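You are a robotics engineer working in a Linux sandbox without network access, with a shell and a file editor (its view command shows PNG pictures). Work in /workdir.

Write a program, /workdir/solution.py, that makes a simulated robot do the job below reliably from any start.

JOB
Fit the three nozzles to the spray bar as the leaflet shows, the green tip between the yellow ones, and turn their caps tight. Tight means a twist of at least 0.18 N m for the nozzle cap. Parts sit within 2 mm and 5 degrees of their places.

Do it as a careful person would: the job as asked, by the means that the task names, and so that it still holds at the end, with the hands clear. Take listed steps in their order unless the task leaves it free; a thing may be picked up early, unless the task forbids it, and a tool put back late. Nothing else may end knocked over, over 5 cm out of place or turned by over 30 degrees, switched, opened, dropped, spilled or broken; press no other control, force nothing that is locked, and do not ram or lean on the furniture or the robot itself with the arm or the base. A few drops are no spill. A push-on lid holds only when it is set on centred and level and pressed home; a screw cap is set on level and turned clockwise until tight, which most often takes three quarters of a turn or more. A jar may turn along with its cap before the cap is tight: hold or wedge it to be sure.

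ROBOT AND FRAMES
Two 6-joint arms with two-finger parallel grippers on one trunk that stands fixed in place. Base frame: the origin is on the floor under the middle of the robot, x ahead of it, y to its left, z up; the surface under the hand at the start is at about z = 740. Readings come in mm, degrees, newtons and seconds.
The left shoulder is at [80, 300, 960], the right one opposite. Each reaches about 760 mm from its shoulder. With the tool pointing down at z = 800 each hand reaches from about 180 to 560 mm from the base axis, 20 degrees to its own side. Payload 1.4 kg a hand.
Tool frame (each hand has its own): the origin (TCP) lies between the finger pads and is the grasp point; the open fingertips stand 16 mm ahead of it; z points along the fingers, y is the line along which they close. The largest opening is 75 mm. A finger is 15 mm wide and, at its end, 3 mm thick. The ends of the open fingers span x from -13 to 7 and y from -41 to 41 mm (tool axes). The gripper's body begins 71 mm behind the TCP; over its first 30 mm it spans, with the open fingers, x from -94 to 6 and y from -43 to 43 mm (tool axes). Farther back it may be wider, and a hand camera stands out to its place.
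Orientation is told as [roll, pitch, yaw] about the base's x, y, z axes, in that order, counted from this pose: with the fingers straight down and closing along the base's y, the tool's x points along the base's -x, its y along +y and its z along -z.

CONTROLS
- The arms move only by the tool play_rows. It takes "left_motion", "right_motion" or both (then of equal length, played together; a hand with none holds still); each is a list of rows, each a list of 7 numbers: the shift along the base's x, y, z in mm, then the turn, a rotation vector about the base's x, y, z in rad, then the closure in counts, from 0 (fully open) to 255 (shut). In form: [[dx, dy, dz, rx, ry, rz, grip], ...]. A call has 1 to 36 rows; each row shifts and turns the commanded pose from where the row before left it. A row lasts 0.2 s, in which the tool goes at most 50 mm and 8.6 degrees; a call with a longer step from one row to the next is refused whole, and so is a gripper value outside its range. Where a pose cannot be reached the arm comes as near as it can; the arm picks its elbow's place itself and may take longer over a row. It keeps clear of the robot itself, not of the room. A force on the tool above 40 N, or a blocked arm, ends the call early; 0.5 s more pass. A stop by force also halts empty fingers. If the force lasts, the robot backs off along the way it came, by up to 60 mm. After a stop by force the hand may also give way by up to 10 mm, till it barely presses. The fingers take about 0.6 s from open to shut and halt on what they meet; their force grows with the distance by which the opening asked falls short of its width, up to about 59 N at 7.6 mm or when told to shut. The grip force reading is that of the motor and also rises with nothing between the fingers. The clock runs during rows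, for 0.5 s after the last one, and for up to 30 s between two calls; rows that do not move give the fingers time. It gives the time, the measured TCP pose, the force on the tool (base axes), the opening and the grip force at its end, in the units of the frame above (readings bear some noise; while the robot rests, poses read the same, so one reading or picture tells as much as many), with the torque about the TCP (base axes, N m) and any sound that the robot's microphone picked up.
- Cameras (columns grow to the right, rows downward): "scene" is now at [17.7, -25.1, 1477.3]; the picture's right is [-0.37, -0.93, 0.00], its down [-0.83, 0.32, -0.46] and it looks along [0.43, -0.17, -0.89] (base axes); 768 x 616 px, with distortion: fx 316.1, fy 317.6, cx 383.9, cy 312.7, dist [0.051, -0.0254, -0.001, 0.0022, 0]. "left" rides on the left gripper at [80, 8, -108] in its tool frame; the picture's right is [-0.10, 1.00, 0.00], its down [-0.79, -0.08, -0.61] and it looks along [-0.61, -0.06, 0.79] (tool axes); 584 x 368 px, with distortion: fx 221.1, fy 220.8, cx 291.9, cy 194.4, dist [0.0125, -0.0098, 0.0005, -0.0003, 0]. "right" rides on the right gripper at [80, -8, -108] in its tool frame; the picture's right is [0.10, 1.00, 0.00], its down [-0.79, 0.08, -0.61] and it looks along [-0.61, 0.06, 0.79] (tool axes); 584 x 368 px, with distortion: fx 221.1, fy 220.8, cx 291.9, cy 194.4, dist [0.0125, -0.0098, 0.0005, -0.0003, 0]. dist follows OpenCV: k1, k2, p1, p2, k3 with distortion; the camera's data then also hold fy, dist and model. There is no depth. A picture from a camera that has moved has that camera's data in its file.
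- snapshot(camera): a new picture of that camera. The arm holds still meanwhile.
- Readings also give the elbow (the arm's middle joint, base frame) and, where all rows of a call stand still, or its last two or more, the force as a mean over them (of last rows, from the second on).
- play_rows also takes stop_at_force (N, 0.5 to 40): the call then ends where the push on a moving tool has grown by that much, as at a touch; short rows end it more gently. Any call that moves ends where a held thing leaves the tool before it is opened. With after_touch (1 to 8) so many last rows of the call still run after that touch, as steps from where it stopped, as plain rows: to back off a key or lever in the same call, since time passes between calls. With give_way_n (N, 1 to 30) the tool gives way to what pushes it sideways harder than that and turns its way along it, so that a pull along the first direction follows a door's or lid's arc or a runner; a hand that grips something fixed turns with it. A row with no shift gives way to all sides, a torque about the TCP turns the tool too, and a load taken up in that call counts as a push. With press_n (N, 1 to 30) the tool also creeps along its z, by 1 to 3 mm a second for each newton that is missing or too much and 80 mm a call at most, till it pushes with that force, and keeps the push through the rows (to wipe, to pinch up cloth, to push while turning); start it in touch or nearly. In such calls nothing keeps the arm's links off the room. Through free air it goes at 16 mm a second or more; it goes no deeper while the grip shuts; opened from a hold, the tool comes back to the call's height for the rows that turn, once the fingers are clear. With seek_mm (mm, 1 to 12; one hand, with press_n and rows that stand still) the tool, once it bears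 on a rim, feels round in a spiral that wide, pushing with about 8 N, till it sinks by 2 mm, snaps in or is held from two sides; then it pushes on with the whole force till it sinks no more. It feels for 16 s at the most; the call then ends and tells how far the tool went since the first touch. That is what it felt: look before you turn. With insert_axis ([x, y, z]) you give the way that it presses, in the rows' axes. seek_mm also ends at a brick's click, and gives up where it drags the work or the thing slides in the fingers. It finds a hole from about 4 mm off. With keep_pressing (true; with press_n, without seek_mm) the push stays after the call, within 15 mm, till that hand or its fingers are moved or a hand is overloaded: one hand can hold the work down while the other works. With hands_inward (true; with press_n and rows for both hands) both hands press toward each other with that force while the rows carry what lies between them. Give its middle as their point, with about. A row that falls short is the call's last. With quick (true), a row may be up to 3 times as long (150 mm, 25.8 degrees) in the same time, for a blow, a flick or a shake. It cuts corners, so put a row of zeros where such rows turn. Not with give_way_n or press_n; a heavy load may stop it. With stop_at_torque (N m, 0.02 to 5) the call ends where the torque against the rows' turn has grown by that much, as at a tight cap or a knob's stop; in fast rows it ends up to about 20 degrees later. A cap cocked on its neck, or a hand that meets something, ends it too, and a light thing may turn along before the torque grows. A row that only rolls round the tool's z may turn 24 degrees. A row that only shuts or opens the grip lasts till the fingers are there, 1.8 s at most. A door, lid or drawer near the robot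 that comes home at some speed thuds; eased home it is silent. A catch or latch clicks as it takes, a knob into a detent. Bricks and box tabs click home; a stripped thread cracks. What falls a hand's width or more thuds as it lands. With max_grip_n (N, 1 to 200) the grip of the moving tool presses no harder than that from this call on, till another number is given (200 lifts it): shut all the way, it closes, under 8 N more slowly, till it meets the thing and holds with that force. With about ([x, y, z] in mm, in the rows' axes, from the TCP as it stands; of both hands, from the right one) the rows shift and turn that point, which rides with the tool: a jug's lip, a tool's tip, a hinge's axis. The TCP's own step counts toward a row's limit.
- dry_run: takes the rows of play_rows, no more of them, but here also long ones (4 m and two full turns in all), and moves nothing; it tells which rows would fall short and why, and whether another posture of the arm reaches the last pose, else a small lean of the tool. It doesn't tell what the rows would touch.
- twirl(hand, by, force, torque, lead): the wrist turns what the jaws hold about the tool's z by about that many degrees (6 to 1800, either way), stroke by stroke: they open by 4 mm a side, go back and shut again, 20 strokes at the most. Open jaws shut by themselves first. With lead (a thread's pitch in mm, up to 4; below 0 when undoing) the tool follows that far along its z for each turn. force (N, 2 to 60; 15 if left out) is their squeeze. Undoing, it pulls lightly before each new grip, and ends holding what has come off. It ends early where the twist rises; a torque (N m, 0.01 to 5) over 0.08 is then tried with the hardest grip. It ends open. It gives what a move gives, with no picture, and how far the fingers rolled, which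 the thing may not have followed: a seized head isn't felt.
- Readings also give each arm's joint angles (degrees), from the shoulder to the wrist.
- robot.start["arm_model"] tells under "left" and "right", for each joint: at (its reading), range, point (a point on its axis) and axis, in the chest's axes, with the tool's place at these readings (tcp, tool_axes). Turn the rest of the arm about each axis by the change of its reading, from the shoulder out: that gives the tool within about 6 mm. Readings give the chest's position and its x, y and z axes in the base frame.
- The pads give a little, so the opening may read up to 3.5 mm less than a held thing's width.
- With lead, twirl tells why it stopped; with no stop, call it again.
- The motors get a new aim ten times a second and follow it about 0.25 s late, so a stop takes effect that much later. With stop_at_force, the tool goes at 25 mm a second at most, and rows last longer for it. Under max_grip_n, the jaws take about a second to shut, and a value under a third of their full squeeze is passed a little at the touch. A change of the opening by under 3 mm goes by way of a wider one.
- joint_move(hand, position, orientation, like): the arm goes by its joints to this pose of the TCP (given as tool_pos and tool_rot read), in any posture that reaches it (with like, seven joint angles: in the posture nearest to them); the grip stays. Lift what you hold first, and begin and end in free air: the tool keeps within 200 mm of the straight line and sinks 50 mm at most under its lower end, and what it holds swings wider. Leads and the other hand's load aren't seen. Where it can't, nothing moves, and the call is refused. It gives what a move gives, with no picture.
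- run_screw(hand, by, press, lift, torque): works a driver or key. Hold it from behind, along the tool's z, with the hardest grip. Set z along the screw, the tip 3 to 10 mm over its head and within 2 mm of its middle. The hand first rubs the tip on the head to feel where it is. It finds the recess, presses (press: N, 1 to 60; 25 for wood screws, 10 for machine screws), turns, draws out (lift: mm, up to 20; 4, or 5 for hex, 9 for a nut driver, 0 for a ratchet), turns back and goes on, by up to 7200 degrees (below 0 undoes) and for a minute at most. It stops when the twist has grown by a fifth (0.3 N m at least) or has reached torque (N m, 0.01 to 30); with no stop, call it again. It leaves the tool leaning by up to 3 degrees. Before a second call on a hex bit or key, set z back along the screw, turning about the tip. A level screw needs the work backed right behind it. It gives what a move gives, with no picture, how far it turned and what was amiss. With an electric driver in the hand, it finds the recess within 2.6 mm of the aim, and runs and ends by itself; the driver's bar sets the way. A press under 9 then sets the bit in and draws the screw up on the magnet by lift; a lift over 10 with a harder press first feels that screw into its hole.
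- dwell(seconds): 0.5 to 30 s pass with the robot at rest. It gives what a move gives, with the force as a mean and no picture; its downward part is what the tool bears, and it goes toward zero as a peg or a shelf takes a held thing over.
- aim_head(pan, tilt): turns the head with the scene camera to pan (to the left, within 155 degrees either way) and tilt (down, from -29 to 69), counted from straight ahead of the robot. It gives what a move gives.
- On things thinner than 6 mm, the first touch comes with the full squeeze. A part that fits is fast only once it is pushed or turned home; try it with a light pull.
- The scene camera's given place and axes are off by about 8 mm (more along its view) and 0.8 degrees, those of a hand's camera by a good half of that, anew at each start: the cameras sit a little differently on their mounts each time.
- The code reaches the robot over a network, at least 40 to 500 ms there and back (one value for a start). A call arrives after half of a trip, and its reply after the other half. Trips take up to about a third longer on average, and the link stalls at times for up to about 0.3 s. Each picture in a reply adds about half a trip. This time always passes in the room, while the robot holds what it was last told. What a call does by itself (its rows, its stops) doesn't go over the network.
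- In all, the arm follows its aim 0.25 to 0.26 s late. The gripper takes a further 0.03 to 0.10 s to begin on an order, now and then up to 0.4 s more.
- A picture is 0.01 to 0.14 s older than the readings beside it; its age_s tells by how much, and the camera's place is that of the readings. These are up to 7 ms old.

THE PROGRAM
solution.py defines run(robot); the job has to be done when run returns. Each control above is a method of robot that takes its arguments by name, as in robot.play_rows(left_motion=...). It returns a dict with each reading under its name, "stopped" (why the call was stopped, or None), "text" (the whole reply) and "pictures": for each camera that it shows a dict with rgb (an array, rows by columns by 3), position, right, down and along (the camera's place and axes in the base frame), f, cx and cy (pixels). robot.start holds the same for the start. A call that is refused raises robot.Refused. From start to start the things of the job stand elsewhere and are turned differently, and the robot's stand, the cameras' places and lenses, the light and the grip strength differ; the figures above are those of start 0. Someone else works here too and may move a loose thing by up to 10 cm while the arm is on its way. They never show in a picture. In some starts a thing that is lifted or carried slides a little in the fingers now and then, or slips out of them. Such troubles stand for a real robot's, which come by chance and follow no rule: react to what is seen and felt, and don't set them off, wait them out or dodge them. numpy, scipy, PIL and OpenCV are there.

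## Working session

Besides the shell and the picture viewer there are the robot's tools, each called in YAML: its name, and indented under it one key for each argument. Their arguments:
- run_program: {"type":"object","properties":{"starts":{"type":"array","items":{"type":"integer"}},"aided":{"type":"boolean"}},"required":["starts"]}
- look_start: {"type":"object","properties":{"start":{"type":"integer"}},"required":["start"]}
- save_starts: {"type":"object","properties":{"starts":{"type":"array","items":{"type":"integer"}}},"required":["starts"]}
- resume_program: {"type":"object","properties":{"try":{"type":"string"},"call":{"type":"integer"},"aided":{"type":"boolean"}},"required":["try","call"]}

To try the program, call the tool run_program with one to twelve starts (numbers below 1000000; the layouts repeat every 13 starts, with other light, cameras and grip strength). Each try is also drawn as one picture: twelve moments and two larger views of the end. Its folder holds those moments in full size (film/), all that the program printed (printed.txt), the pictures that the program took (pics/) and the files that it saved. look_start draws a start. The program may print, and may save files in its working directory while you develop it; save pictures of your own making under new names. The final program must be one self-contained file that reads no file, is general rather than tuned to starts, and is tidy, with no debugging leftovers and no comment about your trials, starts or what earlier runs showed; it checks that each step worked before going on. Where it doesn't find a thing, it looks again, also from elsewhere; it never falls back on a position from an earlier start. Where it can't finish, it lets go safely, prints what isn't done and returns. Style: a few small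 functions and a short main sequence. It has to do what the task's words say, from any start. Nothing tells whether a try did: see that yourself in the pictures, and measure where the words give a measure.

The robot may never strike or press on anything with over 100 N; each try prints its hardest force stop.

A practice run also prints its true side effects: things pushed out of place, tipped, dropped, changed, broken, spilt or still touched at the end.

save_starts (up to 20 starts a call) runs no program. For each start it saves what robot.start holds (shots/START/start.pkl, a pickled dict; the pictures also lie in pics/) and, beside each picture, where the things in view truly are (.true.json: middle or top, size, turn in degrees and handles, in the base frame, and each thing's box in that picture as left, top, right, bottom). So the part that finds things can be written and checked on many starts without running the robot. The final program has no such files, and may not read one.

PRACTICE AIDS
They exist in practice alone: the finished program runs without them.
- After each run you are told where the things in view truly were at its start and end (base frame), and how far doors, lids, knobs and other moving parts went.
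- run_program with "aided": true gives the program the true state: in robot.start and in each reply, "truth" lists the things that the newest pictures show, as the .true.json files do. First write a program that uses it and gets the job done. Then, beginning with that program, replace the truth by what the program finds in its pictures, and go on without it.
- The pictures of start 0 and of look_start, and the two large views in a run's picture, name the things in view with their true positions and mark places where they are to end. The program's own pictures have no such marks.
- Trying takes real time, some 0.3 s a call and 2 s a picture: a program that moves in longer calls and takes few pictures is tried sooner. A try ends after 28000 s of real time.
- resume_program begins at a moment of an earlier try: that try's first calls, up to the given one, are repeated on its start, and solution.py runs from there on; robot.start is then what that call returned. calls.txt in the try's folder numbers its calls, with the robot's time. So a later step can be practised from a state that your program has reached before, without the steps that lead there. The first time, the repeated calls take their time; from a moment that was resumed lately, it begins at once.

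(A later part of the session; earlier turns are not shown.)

View /workdir/m0.png

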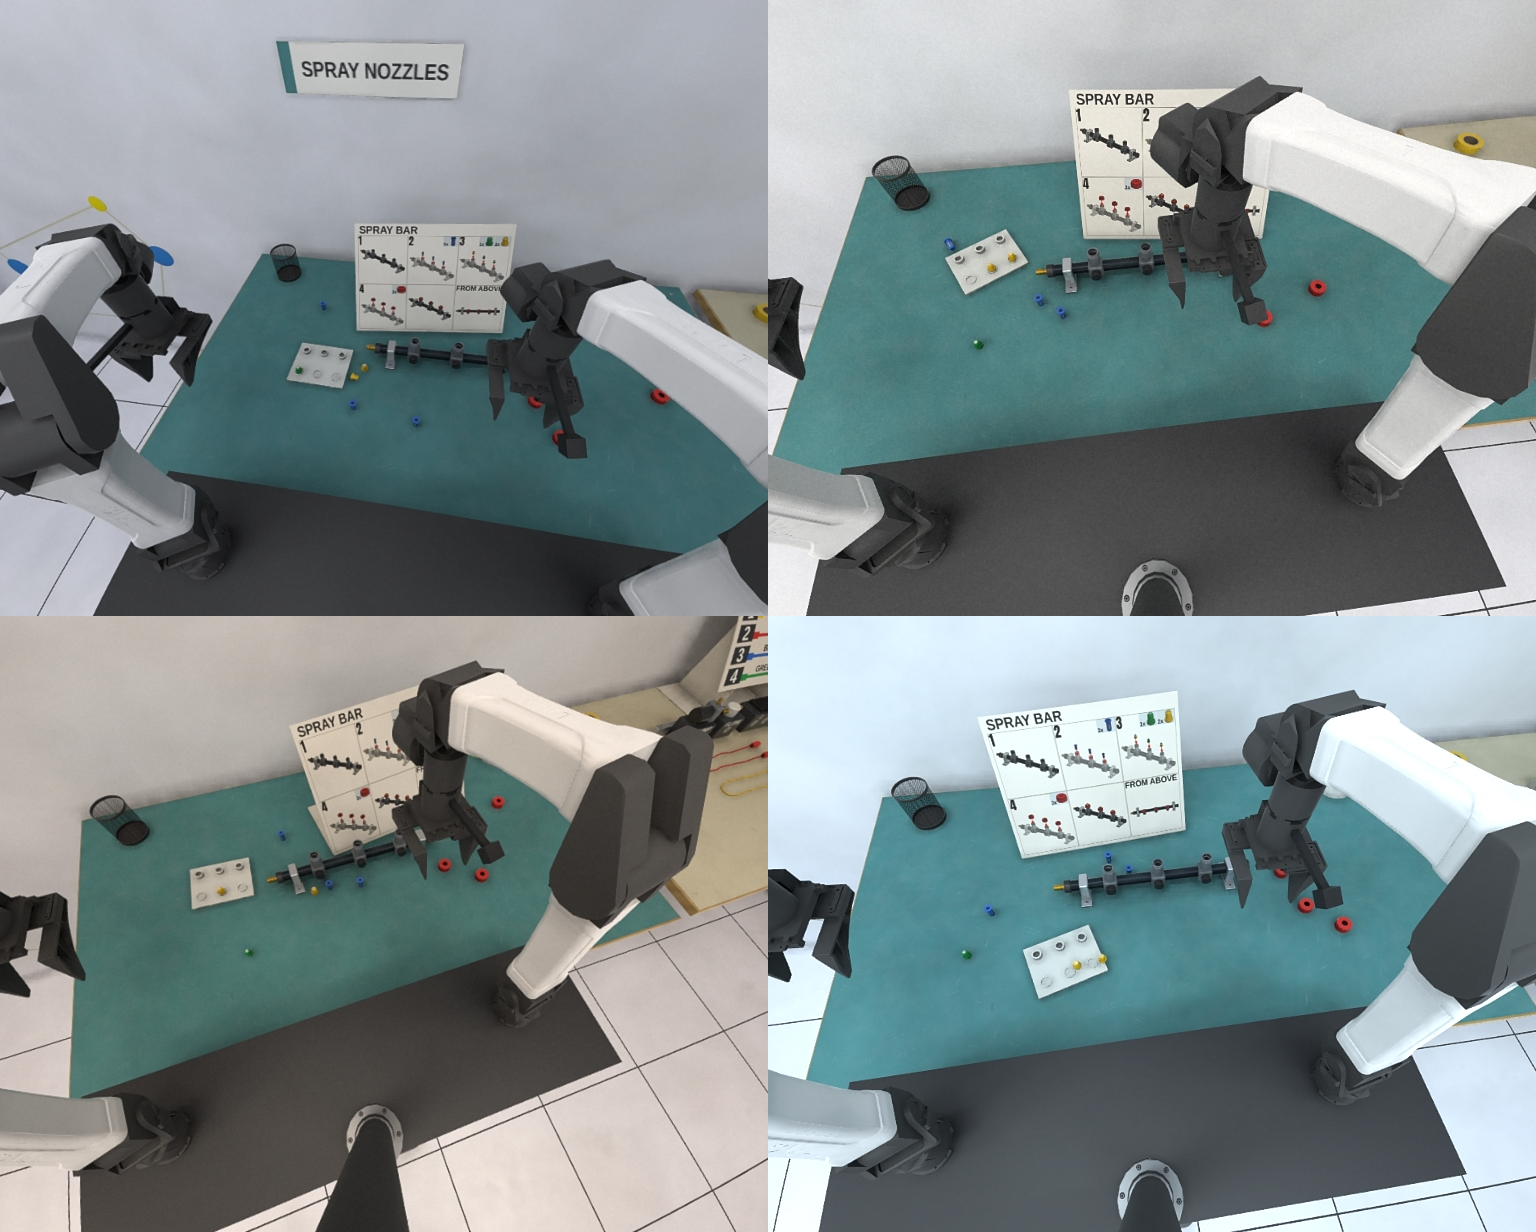

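View /workdir/m1.png

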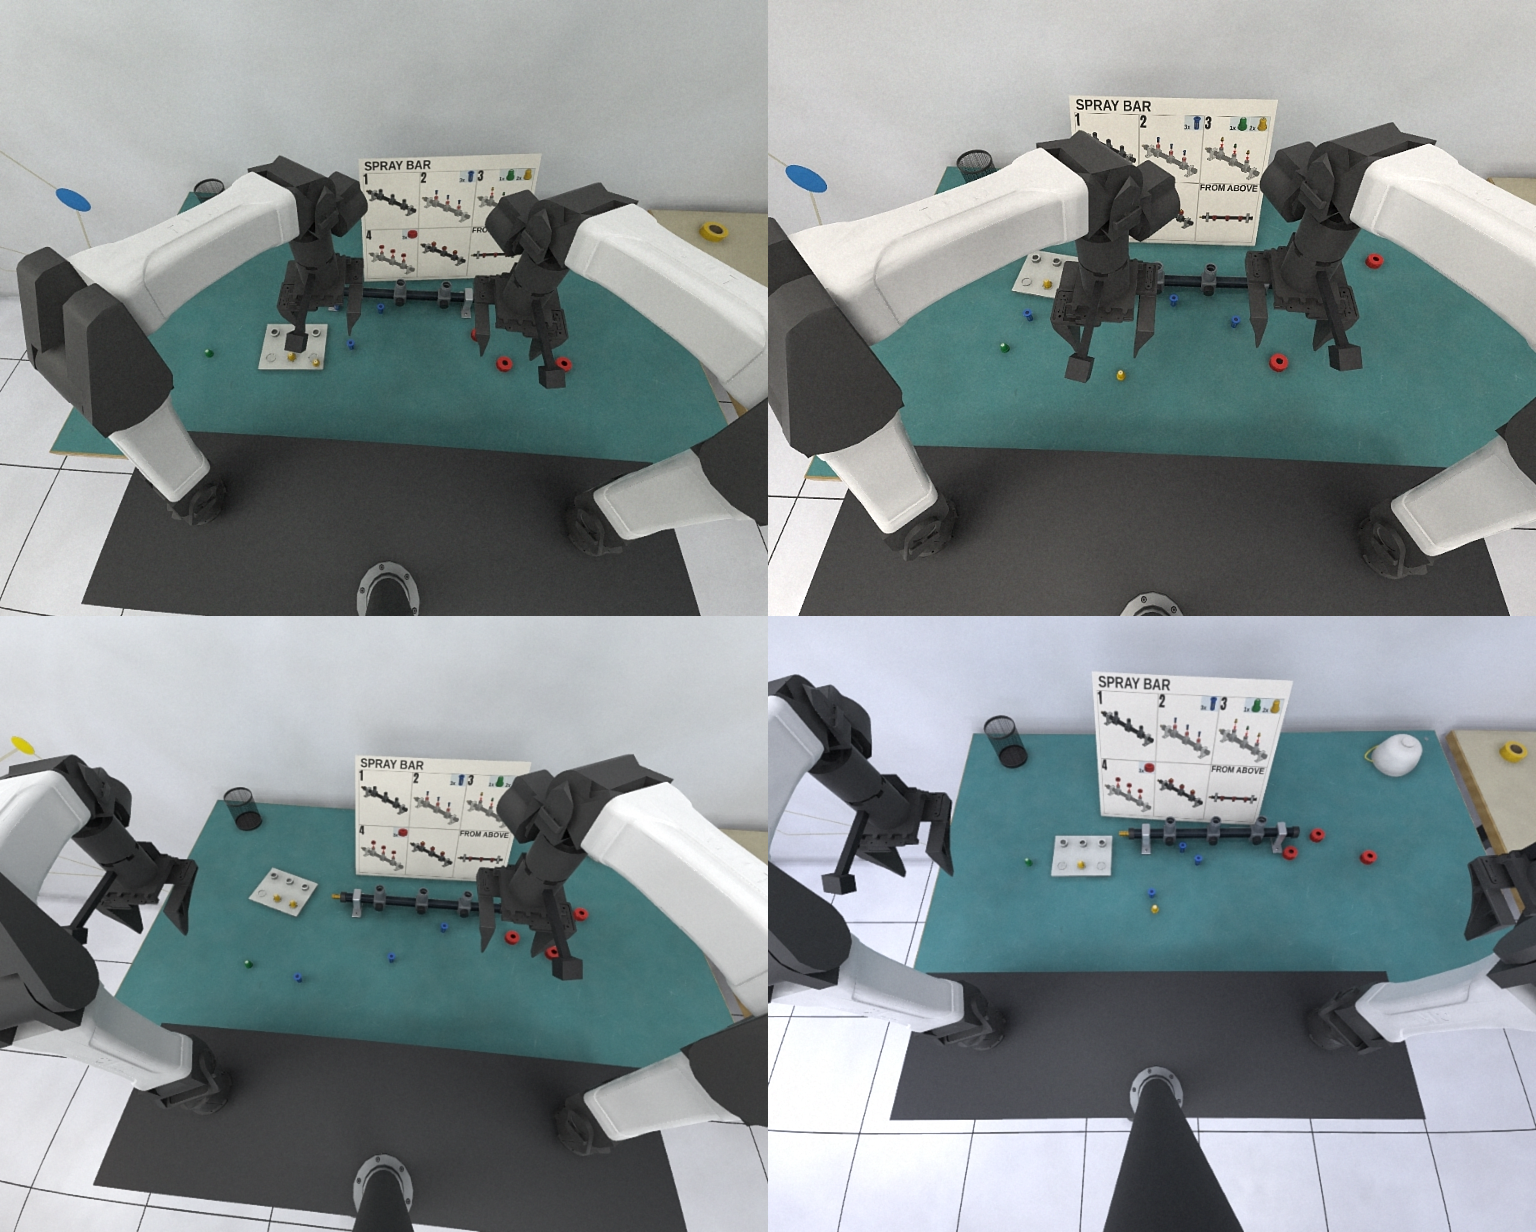

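View /workdir/m2.png

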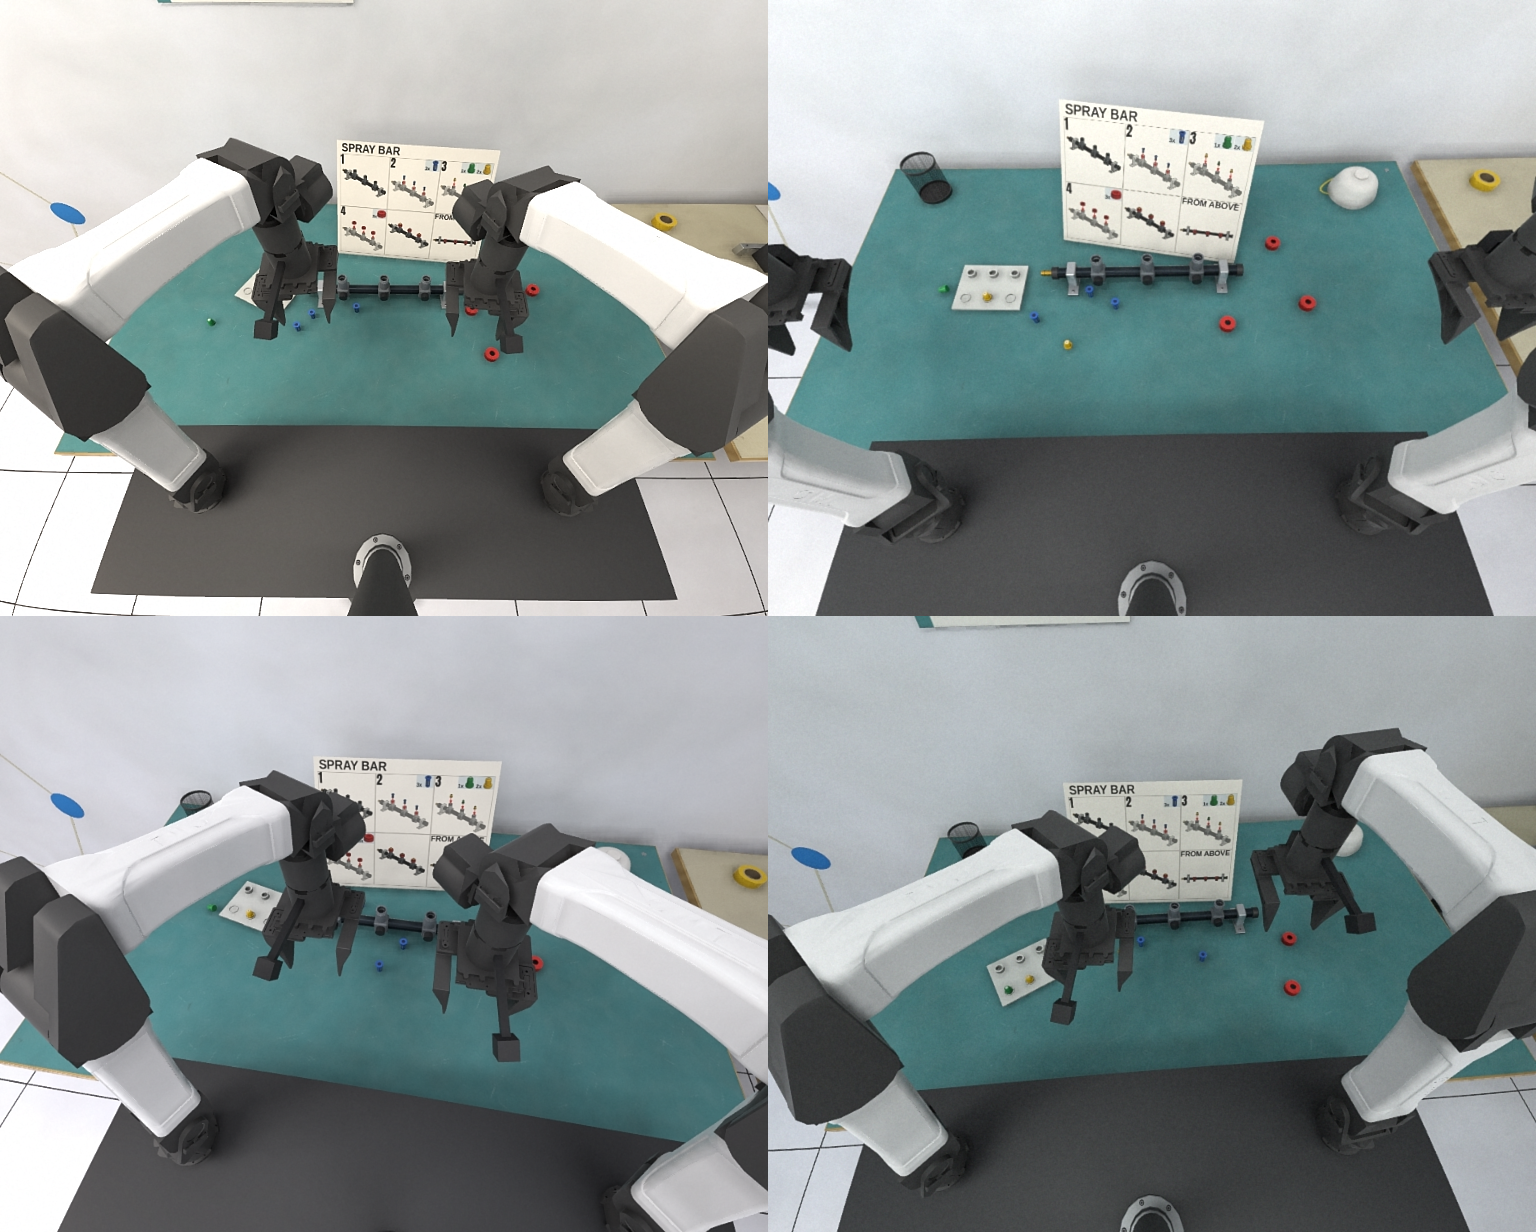

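look_start:
  start: 10

```text
time_s: 0.0
left_tool_pos: [265.6, 463.8, 990.5]
left_tool_rot: [0.9, 0.0, 0.2]
left_contact_force: [0.9, -0.9, 0.6]
left_moment: [0.05, 0.03, -0.02]
left_width: 75.0
left_grip_force: 0.0
left_joint angles: [-32.9, 5.3, 0.0, 96.7, 77.5, 90.8, -32.7]
left_elbow: [96.9, 323.9, 1223.1]
right_tool_pos: [264.7, -465.0, 991.0]
right_tool_rot: [-0.4, -0.4, -0.2]
right_contact_force: [-0.5, -0.2, 0.4]
right_moment: [-0.02, 0.03, 0.01]
right_width: 75.0
right_grip_force: 0.1
right_joint angles: [-33.5, 5.3, 0.0, 96.5, 77.7, 90.1, -33.4]
right_elbow: [97.0, -324.1, 1223.1]
chest position: [-0.1, -0.0, 960.1]
chest axes: [[1.0, -0.0002, 0.0], [0.0002, 1.0, 0.0], [0.0, 0.0, 1.0]]
head pan, tilt: [-1.4, 59.7]
pictures: runs/002_start10/pics/000_scene.png, runs/002_start10/pics/000_right.png, runs/002_start10/pics/000_left.png
```

```bash
cd /workdir; mkdir -p dev; cat > dev/geo.py <<'E'
import numpy as np, cv2, pickle, json
def K(p): return np.array([[p['f'],0,p['cx']],[0,p.get('fy',p['f']),p['cy']],[0,0,1.]])
def Rc(p): return np.array([p['right'],p['down'],p['along']],float).T
def ray(p,uv):
    n=cv2.undistortPoints(np.array(uv,float).reshape(-1,1,2),K(p),np.array(p['dist'],float)).reshape(-1,2)
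    return np.c_[n,np.ones(len(n))]@Rc(p).T
def onz(p,uv,z):
    d=ray(p,uv);o=np.array(p['position'],float)
    return o+d*((z-o[2])/d[:,2])[:,None]
E
cd dev; python3 -c "
from geo import *
s=pickle.load(open('../shots/0/start.pkl','rb'));p=s['pictures']['scene']
print(onz(p,[(332,257),(372,245),(410,233)],810).round())
print(onz(p,[(283.5,329.5),(361.8,272.5),(391.8,277)],767).round())
s=pickle.load(open('../shots/10/start.pkl','rb'));p=s['pictures']['scene']
print(onz(p,[(1097-768,258),(1147-768,257),(1197-768,256)],810).round())
s=pickle.load(open('../shots/8/start.pkl','rb'));p=s['pictures']['scene']
print(onz(p,[(1170-768,820-616),(1215-768,820-616),(1259-768,820-616)],810).round())
s=pickle.load(open('../shots/4/start.pkl','rb'));p=s['pictures']['scene']
print(onz(p,[(1110-768,868-616),(1158-768,863-616),(1206-768,858-616)],810).round())
"
```

```text
[[ 542.  -86.  810.]
 [ 540. -197.  810.]
 [ 541. -307.  810.]]
[[ 408.   86.  767.]
 [ 497. -149.  767.]
 [ 453. -219.  767.]]
[[ 558.  105.  810.]
 [ 558.   -4.  810.]
 [ 558. -114.  810.]]
[[ 562.  -48.  810.]
 [ 561. -160.  810.]
 [ 559. -269.  810.]]
[[ 547.   18.  810.]
 [ 547.  -90.  810.]
 [ 547. -199.  810.]]
```

View /workdir/runs/002_start10/pics/000_scene.png

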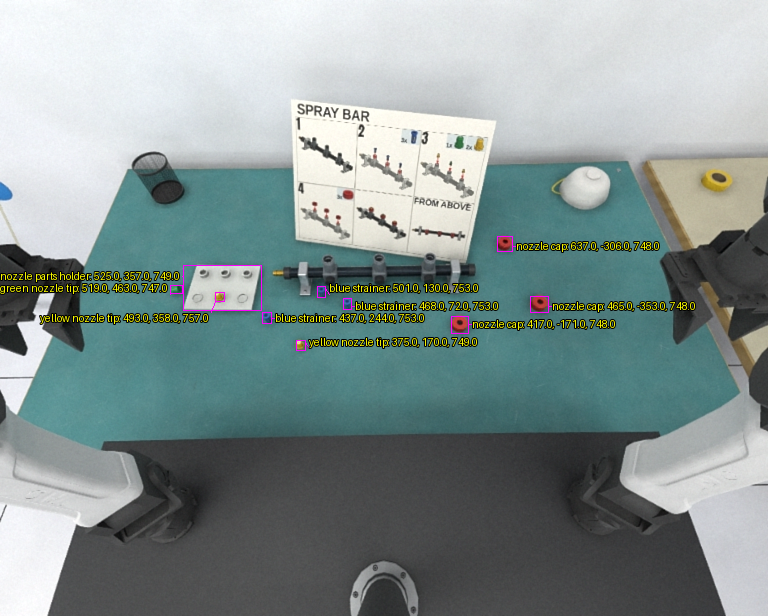

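```bash
cd /workdir; cat > dev/base.py <<'E'
import numpy as np, cv2, pickle, json
from scipy.spatial.transform import Rotation as Rot
DOWN=np.diag([-1.,1,-1])
def orient(yaw,tilt,roll=0):
    return Rot.from_euler('xyz',[roll,-tilt,yaw],degrees=True).as_matrix()@DOWN
def pose_of(r,h):
    return np.array(r[h+'_tool_pos'],float), Rot.from_euler('xyz',r[h+'_tool_rot'],degrees=True).as_matrix()@DOWN
class Arm:
    def __init__(s,robot,h):
        s.robot=robot;s.h=h;s.last=robot.start
        s.p,s.R=pose_of(robot.start,h);s.grip=0
    def go(s,p=None,R=None,grip=None,step=35,turn=7,still=0,**kw):
        p=s.p if p is None else np.array(p,float);R=s.R if R is None else R
        if grip is not None:s.grip=grip
        rv=Rot.from_matrix(R@s.R.T).as_rotvec()
        n=int(max(1,np.ceil(np.linalg.norm(p-s.p)/step),np.ceil(np.degrees(np.linalg.norm(rv))/turn)))
        rows=[list((p-s.p)/n)+list(rv/n)+[s.grip]]*n+[[0]*6+[s.grip]]*still
        for i in range(0,len(rows),36):
            s.last=s.robot.play_rows(**{s.h+'_motion':rows[i:i+36]},**kw)
        s.p,s.R=p,R
        mp,mR=pose_of(s.last,s.h)
        print(s.h,'cmd',p.round(1),'err',(mp-p).round(1),np.degrees(Rot.from_matrix(mR@R.T).as_rotvec()).round(1),'F',s.last[s.h+'_contact_force'],s.last[s.h+'_moment'],'w',s.last[s.h+'_width'],'q',s.last[s.h+'_joint angles'],s.last['stopped'],list(s.last.get('pictures',{})))
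        return s.last
E
cat dev/base.py > solution.py; cat >> solution.py <<'E'
def run(robot):
    import os
    print(os.getcwd(), os.path.exists('/workdir/dev'))
    print(robot.start.get('truth'))
    L=Arm(robot,'left');Rr=Arm(robot,'right')
    r=L.go([480,170,900],orient(-20,20));print(r['text']);print(r.keys())
    r=robot.snapshot(camera='left');print(r['text']);print(r.keys(), r.get('truth'))
    L.go([540,110,870],orient(-22,25));robot.snapshot(camera='left')
    L.go([550,105,840],orient(-22,30));robot.snapshot(camera='left')
    L.go([550,105,840],orient(-22,40));robot.snapshot(camera='left')
    L.go([450,170,900],orient(-22,20))
    L.go([493,358,800],orient(0,10));robot.snapshot(camera='left')
    L.go([493,358,790],orient(0,35));robot.snapshot(camera='left')
    L.go([490,460,800],orient(20,20));robot.snapshot(camera='left')
    L.go([437,244,800],orient(0,20));robot.snapshot(camera='left')
    L.go([437,244,785],orient(0,35));robot.snapshot(camera='left')
    L.go([300,400,950],orient(0,0))
    Rr.go([465,-353,800],orient(0,10));robot.snapshot(camera='right')
    Rr.go([465,-353,790],orient(0,35));robot.snapshot(camera='right')
    Rr.go([465,-253,950],orient(0,35))
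    Rr.go([600,-110,900],orient(10,35));robot.snapshot(camera='right')
    Rr.go([620,-110,990],orient(10,35));robot.snapshot(camera='right')
    Rr.go([600,-40,900],orient(15,35));robot.snapshot(camera='right')
    robot.snapshot(camera='scene')
E
```

```text
(no output)
```

run_program:
  starts: [10]
  aided: true

```text
start 10: the program ran to its end; ended at 31 s after 32 calls; force stops 0; side effects: none; picture: runs/003_start10/film.png
truly, at the start (base frame, mm): blue strainer middle [437.0, 244.0, 753.0], turned 50.0 degrees; yellow nozzle tip middle [493.0, 358.0, 757.0], turned -92.0 degrees; blue strainer middle [468.0, 72.0, 753.0], turned 12.0 degrees; green nozzle tip middle [519.0, 463.0, 747.0], turned -36.0 degrees; blue strainer middle [501.0, 130.0, 753.0], turned 17.0 degrees; yellow nozzle tip middle [375.0, 170.0, 749.0], turned 60.0 degrees; nozzle cap middle [417.0, -171.0, 748.0], turned 51.0 degrees; nozzle cap middle [465.0, -353.0, 748.0], turned 67.0 degrees; nozzle cap middle [637.0, -306.0, 748.0], turned 26.0 degrees; nozzle parts holder middle [525.0, 357.0, 749.0], turned -92.0 degrees
truly, at the end (base frame, mm): blue strainer middle [437.0, 244.0, 753.0], turned 50.0 degrees; yellow nozzle tip middle [493.0, 358.0, 757.0], turned -92.0 degrees; blue strainer middle [468.0, 72.0, 753.0], turned 12.0 degrees; green nozzle tip middle [519.0, 463.0, 747.0], turned -36.0 degrees; blue strainer middle [501.0, 130.0, 753.0], turned 17.0 degrees; yellow nozzle tip middle [375.0, 170.0, 749.0], turned 60.0 degrees; nozzle cap middle [417.0, -171.0, 748.0], turned 51.0 degrees; spray bar leaflet middle [717.0, -19.0, 873.0], turned -101.0 degrees; nozzle parts holder middle [525.0, 357.0, 749.0], turned -92.0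 degrees
, 43.9, 0.0, 69.3, 42.6, 89.6, -0.5] None []
left cmd [550. 105. 840.] err [3.1 0.1 9. ] [-0.4 -0.7 -0.1] F [3.7, -1.1, 1.7] [0.01, 0.11, -0.03] w 75.0 q [21.5, 43.9, 0.0, 76.4, 28.8, 89.6, -0.4] None []
left cmd [550. 105. 840.] err [-0.1  1.1 -4.8] [0.2 0.7 0. ] F [6.8, -2.0, -0.5] [0.03, 0.11, 0.02] w 75.0 q [21.5, 38.7, 0.0, 92.6, 9.4, 89.7, -0.3] None []
left cmd [450. 170. 900.] err [ 0.8 -1.9 -5.4] [0.2 0.  0.3] F [4.2, -3.2, -0.7] [0.0, -0.09, 0.07] w 75.0 q [18.6, 24.3, 0.0, 94.4, 41.4, 89.1, -3.0] None []
left cmd [493. 358. 800.] err [-0.4 -2.7  2.8] [ 0.  -0.6  0. ] F [-5.8, -1.0, 0.4] [0.01, -0.08, 0.0] w 75.0 q [-7.1, 44.3, 0.0, 83.2, 41.9, 88.7, -7.0] None []
left cmd [493. 358. 790.] err [-1.9 -0.6 -4.3] [0.3 1.1 0. ] F [4.7, 0.5, -1.6] [0.03, 0.08, 0.05] w 75.0 q [-8.6, 31.3, 0.0, 116.7, -1.7, 85.5, -7.3] None []
left cmd [490. 460. 800.] err [ 0.  -2.3  2.7] [-0.1 -0.8 -0.8] F [-4.9, -2.7, 0.6] [-0.03, -0.05, -0.06] w 75.0 q [-20.3, 40.4, 0.0, 91.2, 27.6, 89.2, -0.9] None []
left cmd [437. 244. 800.] err [-1.9  0.7 -3.9] [-0.1  0.7 -0.2] F [0.4, 0.0, -0.3] [0.0, -0.01, -0.06] w 75.0 q [8.7, 27.8, 0.0, 114.1, 18.9, 92.7, 8.0] None []
left cmd [437. 244. 785.] err [-0.2  0.7 -2.1] [-0.3  0.8 -0. ] F [4.0, 0.2, -1.7] [-0.03, 0.08, -0.04] w 75.0 q [9.7, 23.3, 0.0, 131.5, -8.6, 95.2, 8.2] None []
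left cmd [300. 400. 950.] err [-2.1 -3.6 -2.2] [-0.3 -0.3 -0.1] F [-4.0, -2.4, -0.8] [0.02, -0.06, 0.06] w 75.0 q [-19.1, 5.9, 0.0, 105.8, 68.2, 89.6, -19.2] None []
right cmd [ 465. -353.  800.] err [-4.1 -2.4  4.5] [-0.   0.2  0.1] F [-1.0, -0.6, -1.4] [0.04, 0.07, 0.08] w 75.0 q [-7.6, 38.5, 0.0, 93.2, 38.7, 88.7, -7.6] None []
right cmd [ 465. -353.  790.] err [-0.4  0.1 -3.9] [-0.3  1.2  0.3] F [4.1, -0.7, -1.5] [-0.02, 0.09, -0.01] w 75.0 q [-8.5, 27.0, 0.0, 123.8, -4.3, 85.3, -7.6] None []
right cmd [ 465. -253.  950.] err [-0.4 -0.9 -7.5] [-0.1  0.9  0.2] F [-0.3, -0.6, -2.7] [0.05, -0.08, 0.03] w 75.0 q [7.5, 9.5, 0.0, 106.7, 29.9, 94.1, 6.0] None []
right cmd [ 600. -110.  900.] err [ 1.4 -1.9  5.4] [ 0.3 -0.6  0. ] F [-8.6, -4.0, -2.3] [0.0, -0.04, 0.0] w 75.0 q [20.2, 48.7, 0.0, 56.7, 39.4, 95.8, 8.4] None []
right cmd [ 620. -110.  990.] err [ -8.    0.5 -32.5] [-0.2  0.7 -0.2] F [-2.9, -1.1, -0.4] [0.04, -0.08, -0.02] w 75.0 q [20.0, 63.2, 0.0, 16.6, 66.3, 95.8, 8.4] None []
right cmd [600. -40. 900.] err [ -7.6  -2.6 -43.8] [-0.6  1.7  0.1] F [7.3, 3.4, -0.4] [-0.08, 0.05, 0.02] w 75.0 q [26.9, 59.1, 0.0, 47.8, 40.5, 96.5, 9.8] None []
```

```bash
cd /workdir/runs/003_start10; head -c 6000 printed.txt; ls . pics film; cat calls.txt | head -5 | cut -c1-300
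```

```text
/workdir/runs/003_start10 True
[{'name': 'blue strainer', 'centre': [437.0, 244.0, 753.0], 'size': [17.0, 17.0, 27.0], 'yaw': 50.0, 'tilt': 0, 'foot_top_z': [740.0, 767.0]}, {'name': 'yellow nozzle tip', 'centre': [493.0, 358.0, 757.0], 'size': [17.0, 17.0, 19.0], 'yaw': -92.0, 'tilt': 0, 'foot_top_z': [748.0, 767.0]}, {'name': 'blue strainer', 'centre': [468.0, 72.0, 753.0], 'size': [17.0, 17.0, 27.0], 'yaw': 12.0, 'tilt': 0, 'foot_top_z': [740.0, 767.0]}, {'name': 'green nozzle tip', 'centre': [519.0, 463.0, 747.0], 'size': [17.0, 17.0, 19.0], 'yaw': -36.0, 'tilt': 102, 'foot_top_z': [736.0, 759.0]}, {'name': 'blue strainer', 'centre': [501.0, 130.0, 753.0], 'size': [17.0, 17.0, 27.0], 'yaw': 17.0, 'tilt': 0, 'foot_top_z': [740.0, 767.0]}, {'name': 'yellow nozzle tip', 'centre': [375.0, 170.0, 749.0], 'size': [17.0, 17.0, 19.0], 'yaw': 60.0, 'tilt': 0, 'foot_top_z': [740.0, 759.0]}, {'name': 'nozzle cap', 'centre': [417.0, -171.0, 748.0], 'size': [34.0, 34.0, 15.0], 'yaw': 51.0, 'tilt': 0, 'foot_top_z': [740.0, 755.0]}, {'name': 'nozzle cap', 'centre': [465.0, -353.0, 748.0], 'size': [34.0, 34.0, 15.0], 'yaw': 67.0, 'tilt': 0, 'foot_top_z': [740.0, 755.0]}, {'name': 'nozzle cap', 'centre': [637.0, -306.0, 748.0], 'size': [34.0, 34.0, 15.0], 'yaw': 26.0, 'tilt': 0, 'foot_top_z': [740.0, 755.0]}, {'name': 'nozzle parts holder', 'centre': [525.0, 357.0, 749.0], 'size': [150.0, 120.0, 18.0], 'yaw': -92.0, 'tilt': 0, 'foot_top_z': [740.0, 758.0]}]
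left cmd [480. 170. 900.] err [-5.   1.8  1.3] [-0.   0.4 -0.4] F [-5.1, 1.2, -1.2] [0.05, 0.04, -0.03] w 75.0 q [17.0, 29.0, 0.0, 85.9, 45.6, 88.7, -3.1] None []
time_s: 2.9
left_tool_pos: [475.0, 171.8, 901.3]
left_tool_rot: [-0.2, -19.6, -20.3]
left_contact_force: [-5.1, 1.2, -1.2]
left_moment: [0.05, 0.04, -0.03]
left_width: 75.0
left_grip_force: 0.0
left_joint angles: [17.0, 29.0, 0.0, 85.9, 45.6, 88.7, -3.1]
left_elbow: [200.8, 257.0, 1191.1]
right_tool_pos: [264.9, -464.9, 991.0]
right_tool_rot: [-0.4, -0.4, -0.1]
right_contact_force: [-0.5, 0.9, -0.5]
right_moment: [0.01, 0.0, -0.01]
right_width: 75.0
right_grip_force: 0.0
right_joint angles: [-33.5, 5.3, 0.0, 96.5, 77.7, 90.1, -33.4]
right_elbow: [97.0, -324.1, 1223.1]
left joints allow a turn about the tool's z of: [120.0, -120.0]
chest position: [-0.1, -0.0, 960.1]
chest axes: [[1.0, 0.0, 0.0], [0.0, 1.0, 0.0], [0.0, 0.0, 1.0]]
head pan, tilt: [-1.4, 59.7]
dict_keys(['stopped', 'text', 'time_s', 'left_tool_pos', 'left_tool_rot', 'left_contact_force', 'left_moment', 'left_width', 'left_grip_force', 'left_joint angles', 'left_elbow', 'right_tool_pos', 'right_tool_rot', 'right_contact_force', 'right_moment', 'right_width', 'right_grip_force', 'right_joint angles', 'right_elbow', "left joints allow a turn about the tool's z of", 'chest position', 'chest axes', 'head pan, tilt', 'truth', 'pictures'])
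taken
dict_keys(['stopped', 'text', 'taken', 'truth', 'pictures']) [{'name': 'blue strainer', 'centre': [437.0, 244.0, 753.0], 'size': [17.0, 17.0, 27.0], 'yaw': 50.0, 'tilt': 0, 'foot_top_z': [740.0, 767.0]}, {'name': 'yellow nozzle tip', 'centre': [493.0, 358.0, 757.0], 'size': [17.0, 17.0, 19.0], 'yaw': -92.0, 'tilt': 0, 'foot_top_z': [748.0, 767.0]}, {'name': 'blue strainer', 'centre': [468.0, 72.0, 753.0], 'size': [17.0, 17.0, 27.0], 'yaw': 12.0, 'tilt': 0, 'foot_top_z': [740.0, 767.0]}, {'name': 'green nozzle tip', 'centre': [519.0, 463.0, 747.0], 'size': [17.0, 17.0, 19.0], 'yaw': -36.0, 'tilt': 102, 'foot_top_z': [736.0, 759.0]}, {'name': 'blue strainer', 'centre': [501.0, 130.0, 753.0], 'size': [17.0, 17.0, 27.0], 'yaw': 17.0, 'tilt': 0, 'foot_top_z': [740.0, 767.0]}, {'name': 'yellow nozzle tip', 'centre': [375.0, 170.0, 749.0], 'size': [17.0, 17.0, 19.0], 'yaw': 60.0, 'tilt': 0, 'foot_top_z': [740.0, 759.0]}, {'name': 'nozzle cap', 'centre': [417.0, -171.0, 748.0], 'size': [34.0, 34.0, 15.0], 'yaw': 51.0, 'tilt': 0, 'foot_top_z': [740.0, 755.0]}, {'name': 'nozzle cap', 'centre': [465.0, -353.0, 748.0], 'size': [34.0, 34.0, 15.0], 'yaw': 67.0, 'tilt': 0, 'foot_top_z': [740.0, 755.0]}, {'name': 'nozzle cap', 'centre': [637.0, -306.0, 748.0], 'size': [34.0, 34.0, 15.0], 'yaw': 26.0, 'tilt': 0, 'foot_top_z': [740.0, 755.0]}, {'name': 'nozzle parts holder', 'centre': [525.0, 357.0, 749.0], 'size': [150.0, 120.0, 18.0], 'yaw': -92.0, 'tilt': 0, 'foot_top_z': [740.0, 758.0]}, {'name': 'spray bar leaflet', 'centre': [717.0, -19.0, 873.0], 'size': [420.0, 193.0, 265.0], 'yaw': -101.0, 'tilt': 0, 'foot_top_z': [740.0, 1005.0]}]
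left cmd [540. 110. 870.] err [-5.1  2.9  2.2] [ 0.1  0.7 -0.1] F [-1.7, 1.2, 0.2] [-0.02, 0.08, -0.03] w 75.0 q [21.4, 43.9, 0.0, 69.3, 42.6, 89.6, -0.5] None []
left cmd [550. 105. 840.] err [3.1 0.1 9. ] [-0.4 -0.7 -0.1] F [3.7, -1.1, 1.7] [0.01, 0.11, -0.03] w 75.0 q [21.5, 43.9, 0.0, 76.4, 28.8, 89.6, -0.4] None []
left cmd [550. 105. 840.] err [-0.1  1.1 -4.8] [0.2 0.7 0. ] F [6.8, -2.0, -0.5] [0.03, 0.11, 0.02] w 75.0 q [21.5, 38.7, 0.0, 92.6, 9.4, 89.7, -0.3] None []
left cmd [450. 170. 900.] err [ 0.8 -1.9 -5.4] [0.2 0.  0.3] F [4.2, -3.2, -0.7] [0.0, -0.09, 0.07] w 75.0 q [18.6, 24.3, 0.0, 94.4, 41.4, 89.1, -3.0] None []
left cmd [493. 358. 800.] err [-0.4 -2.7  2.8] [ 0.  -0.6  0. ] F [-5.8, -1.0, 0.4] [0.01, -0.08, 0.0] w 75.0 q [-7.1, 44.3, 0.0, 83.2, 41.9, 88.7, -7.0] None []
left cmd [493. 358. 790.] err [-1.9 -0.6 -4.3] [0.3 1.1 0. ] F [4.7, 0.5, -1.6] [0.03, 0.08, 0.05] w 75.0 q [-8.6, 31.3, 0.0, 116.7, -1.7, 85.5, -7.3] None []
left cmd [490. 460. 800.] err [ 0.  -2.3  2.7] [-0.1 -0.8 -0.8] F [-4.9, -2.7, 0.6] [-0.03, -0.05, -0.06] w 75.0 q [-20.3, 40.4, 0.0, 91.2, 27.6, 89.2, -0.9] None []
left cmd [437. 244. 800.] err [-1.9  0.7 -3.9] [-0.1  0.7 -0.2] F [0.4, 0.0, -0.3] [0.0, -0.01, -0.06] w 75.0 q [8.7, 27.8, 0.0, 114.1, 18.9, 92.7, 8.0] None []
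left cmd [437. 244. 785.] err [-0.2  0.7 -2.1] [-0.3  0.8 -0. ] F [4.0, 0.2, -1.7] [-0.03, 0.08, -0.04] w 75.0 q [9.7, 23.3, 0.0, 131.5, -8.6, 95.2, 8.2] None []
left cmd [300. 400. 950.] err [-2.1 -3.6 -2.2].:
calls.txt
film
film.png
pics
printed.txt
solution.py

film:
00_0s.png
01_5s.png
02_5s.png
03_10s.png
04_16s.png
05_16s.png
06_22s.png
07_22s.png
08_28s.png
09_31s.png
10_31s.png
11_31s.png

pics:
000_left.json
000_left.png
000_right.json
000_right.png
000_scene.json
000_scene.png
002_left.json
002_left.png
004_left.json
004_left.png
007_left.json
007_left.png
009_left.json
009_left.png
012_left.json
012_left.png
015_left.json
015_left.png
017_left.json
017_left.png
020_left.json
020_left.png
022_left.json
022_left.png
026_right.json
026_right.png
028_right.json
028_right.png
032_right.json
032_right.png
034_right.json
034_right.png
036_right.json
036_right.png
037_scene.json
037_scene.png
1 2.9 s play_rows
2 3.0 s snapshot
3 4.3 s play_rows
4 4.4 s snapshot
5 5.3 s play_rows
```

```bash
cd /workdir; cat > dev/mont.py <<'E'
import sys,glob
from PIL import Image, ImageDraw
def mont(files,out,cols=3,scale=1.0,crop=None):
    ims=[Image.open(f).convert('RGB') for f in files]
    if crop: ims=[i.crop(crop) for i in ims]
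    ims=[i.resize((int(i.width*scale),int(i.height*scale)),Image.BICUBIC) for i in ims]
    w=max(i.width for i in ims);h=max(i.height for i in ims)
    W=Image.new('RGB',(w*cols,h*((len(ims)+cols-1)//cols)))
    for k,(i,f) in enumerate(zip(ims,files)):
        ImageDraw.Draw(i).text((3,3),f.split('/')[-1],fill=(255,255,0))
        W.paste(i,((k%cols)*w,(k//cols)*h))
    W.save(out)
if __name__=='__main__':
    cols=int(sys.argv[1]);scale=float(sys.argv[2]);crop=None if sys.argv[3]=='-' else tuple(map(int,sys.argv[3].split(',')))
    mont(sys.argv[4:],'/workdir/z.png',cols,scale,crop)
E
python3 dev/mont.py 3 1 - $(ls runs/003_start10/pics/*.png | grep -v scene | grep -v 000_ | head -15)
```

```text
(no output)
```

View /workdir/z.png

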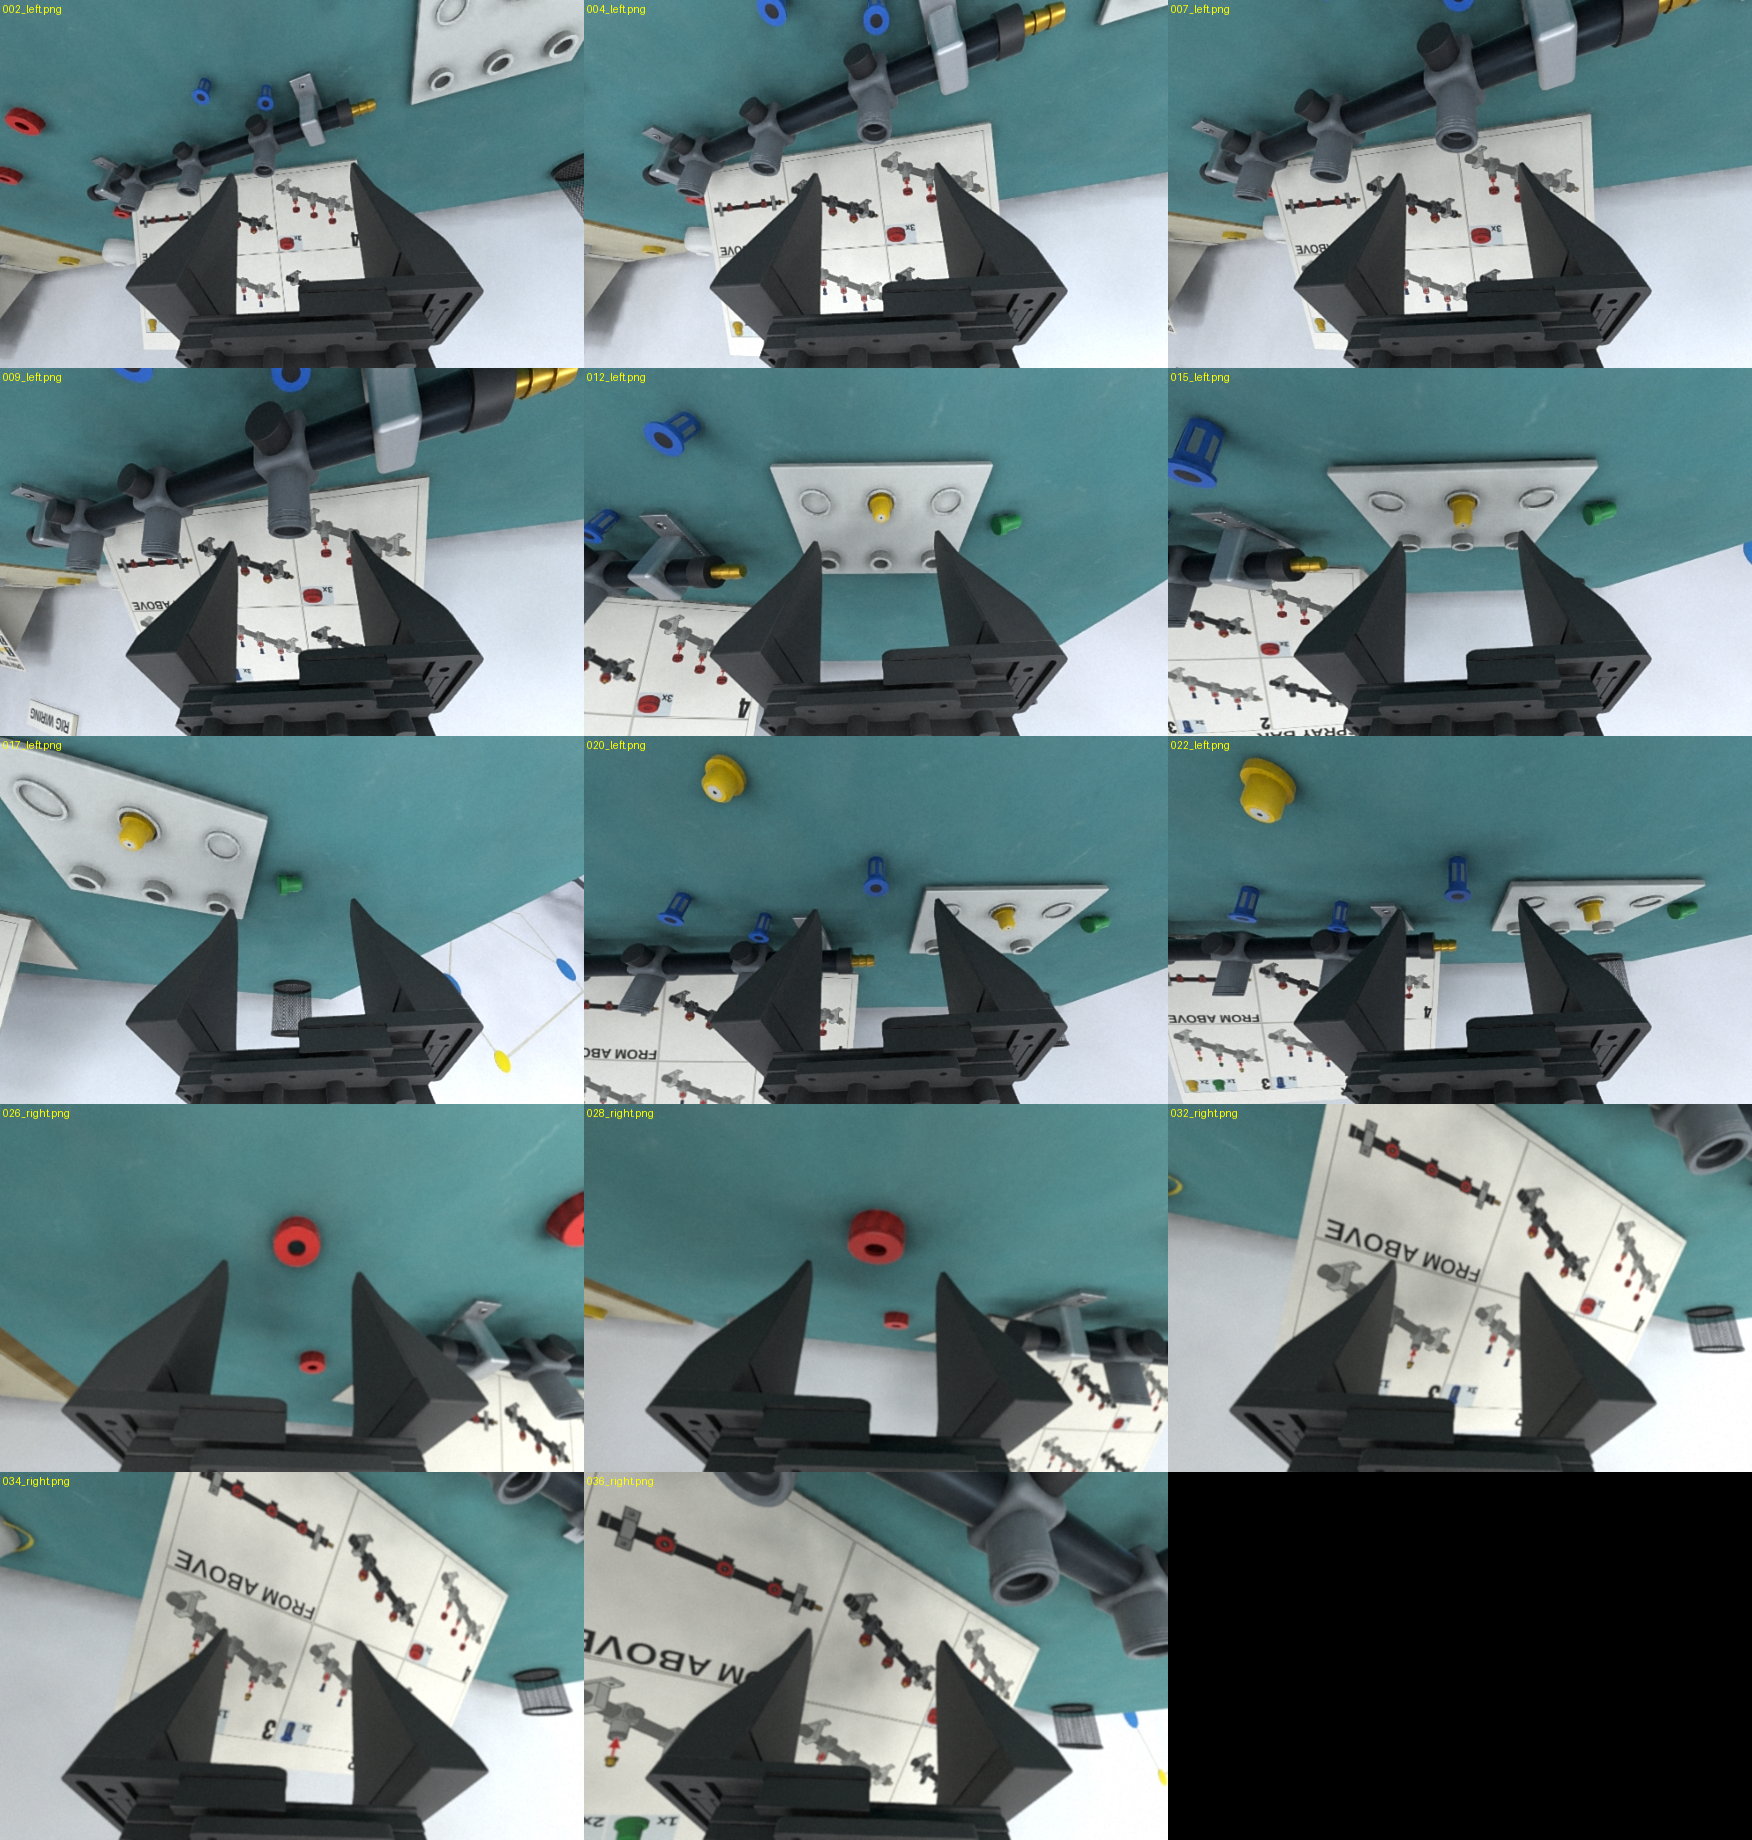

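```bash
cd /workdir; python3 -c "
from PIL import Image
P='runs/003_start10/pics/'
L=[('007_left',(240,60,340,160)),('032_right',(484,0,584,100)),('036_right',(390,30,500,140)),('009_left',(240,80,340,180)),('022_left',(50,5,150,105)),('015_left',(0,35,100,135)),('012_left',(35,20,135,120)),('017_left',(85,45,185,145)),('026_right',(247,90,347,190)),('028_right',(245,80,345,180)),('017_left',(255,115,325,185)),('036_right',(0,280,90,368))]
W=Image.new('RGB',(1600,1200))
for k,(f,b) in enumerate(L):
    W.paste(Image.open(P+f+'.png').crop(b).rotate(180).resize((400,400),Image.BICUBIC),((k%4)*400,(k//4)*400))
W.save('z.png')
"; cat runs/003_start10/pics/026_right.json; python3 -c "
import pickle
for i in range(13):
    s=pickle.load(open(f'/workdir/shots/{i}/start.pkl','rb'));print(i,[(s['pictures'][c]['f'],s['pictures'][c]['rgb'].shape[:2],round(s['pictures'][c]['dist'][0],3)) for c in ['left','right','scene']])
"
```

```text
{"position": [364.7, -363.2, 897.0], "right": [-0.0969, 0.9951, -0.0178], "down": [0.6686, 0.0783, 0.7396], "along": [0.7373, 0.0598, -0.6729], "f": 221.1, "cx": 291.9, "cy": 194.4, "fy": 220.8, "dist": [0.0125, -0.0098, 0.0005, -0.0003, 0], "model": "radial", "age_s": 0.037}0 [(221.1, (368, 584), np.float64(0.012)), (221.1, (368, 584), np.float64(0.012)), (316.1, (616, 768), np.float64(0.051))]
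1 [(221.1, (368, 584), np.float64(0.012)), (221.1, (368, 584), np.float64(0.012)), (331.1, (616, 768), np.float64(0.051))]
2 [(221.1, (368, 584), np.float64(0.012)), (221.1, (368, 584), np.float64(0.012)), (391.0, (616, 768), np.float64(0.051))]
3 [(221.1, (368, 584), np.float64(0.012)), (221.1, (368, 584), np.float64(0.012)), (322.6, (616, 768), np.float64(0.051))]
4 [(221.1, (368, 584), np.float64(0.012)), (221.1, (368, 584), np.float64(0.012)), (373.8, (616, 768), np.float64(0.051))]
5 [(221.1, (368, 584), np.float64(0.012)), (221.1, (368, 584), np.float64(0.012)), (347.4, (616, 768), np.float64(0.051))]
6 [(221.1, (368, 584), np.float64(0.012)), (221.1, (368, 584), np.float64(0.012)), (399.3, (616, 768), np.float64(0.051))]
7 [(221.1, (368, 584), np.float64(0.012)), (221.1, (368, 584), np.float64(0.012)), (328.5, (616, 768), np.float64(0.051))]
8 [(221.1, (368, 584), np.float64(0.012)), (221.1, (368, 584), np.float64(0.012)), (321.9, (616, 768), np.float64(0.051))]
9 [(221.1, (368, 584), np.float64(0.012)), (221.1, (368, 584), np.float64(0.012)), (322.5, (616, 768), np.float64(0.051))]
10 [(221.1, (368, 584), np.float64(0.012)), (221.1, (368, 584), np.float64(0.012)), (386.9, (616, 768), np.float64(0.051))]
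11 [(221.1, (368, 584), np.float64(0.012)), (221.1, (368, 584), np.float64(0.012)), (379.1, (616, 768), np.float64(0.051))]
12 [(221.1, (368, 584), np.float64(0.012)), (221.1, (368, 584), np.float64(0.012)), (343.8, (616, 768), np.float64(0.051))]
```

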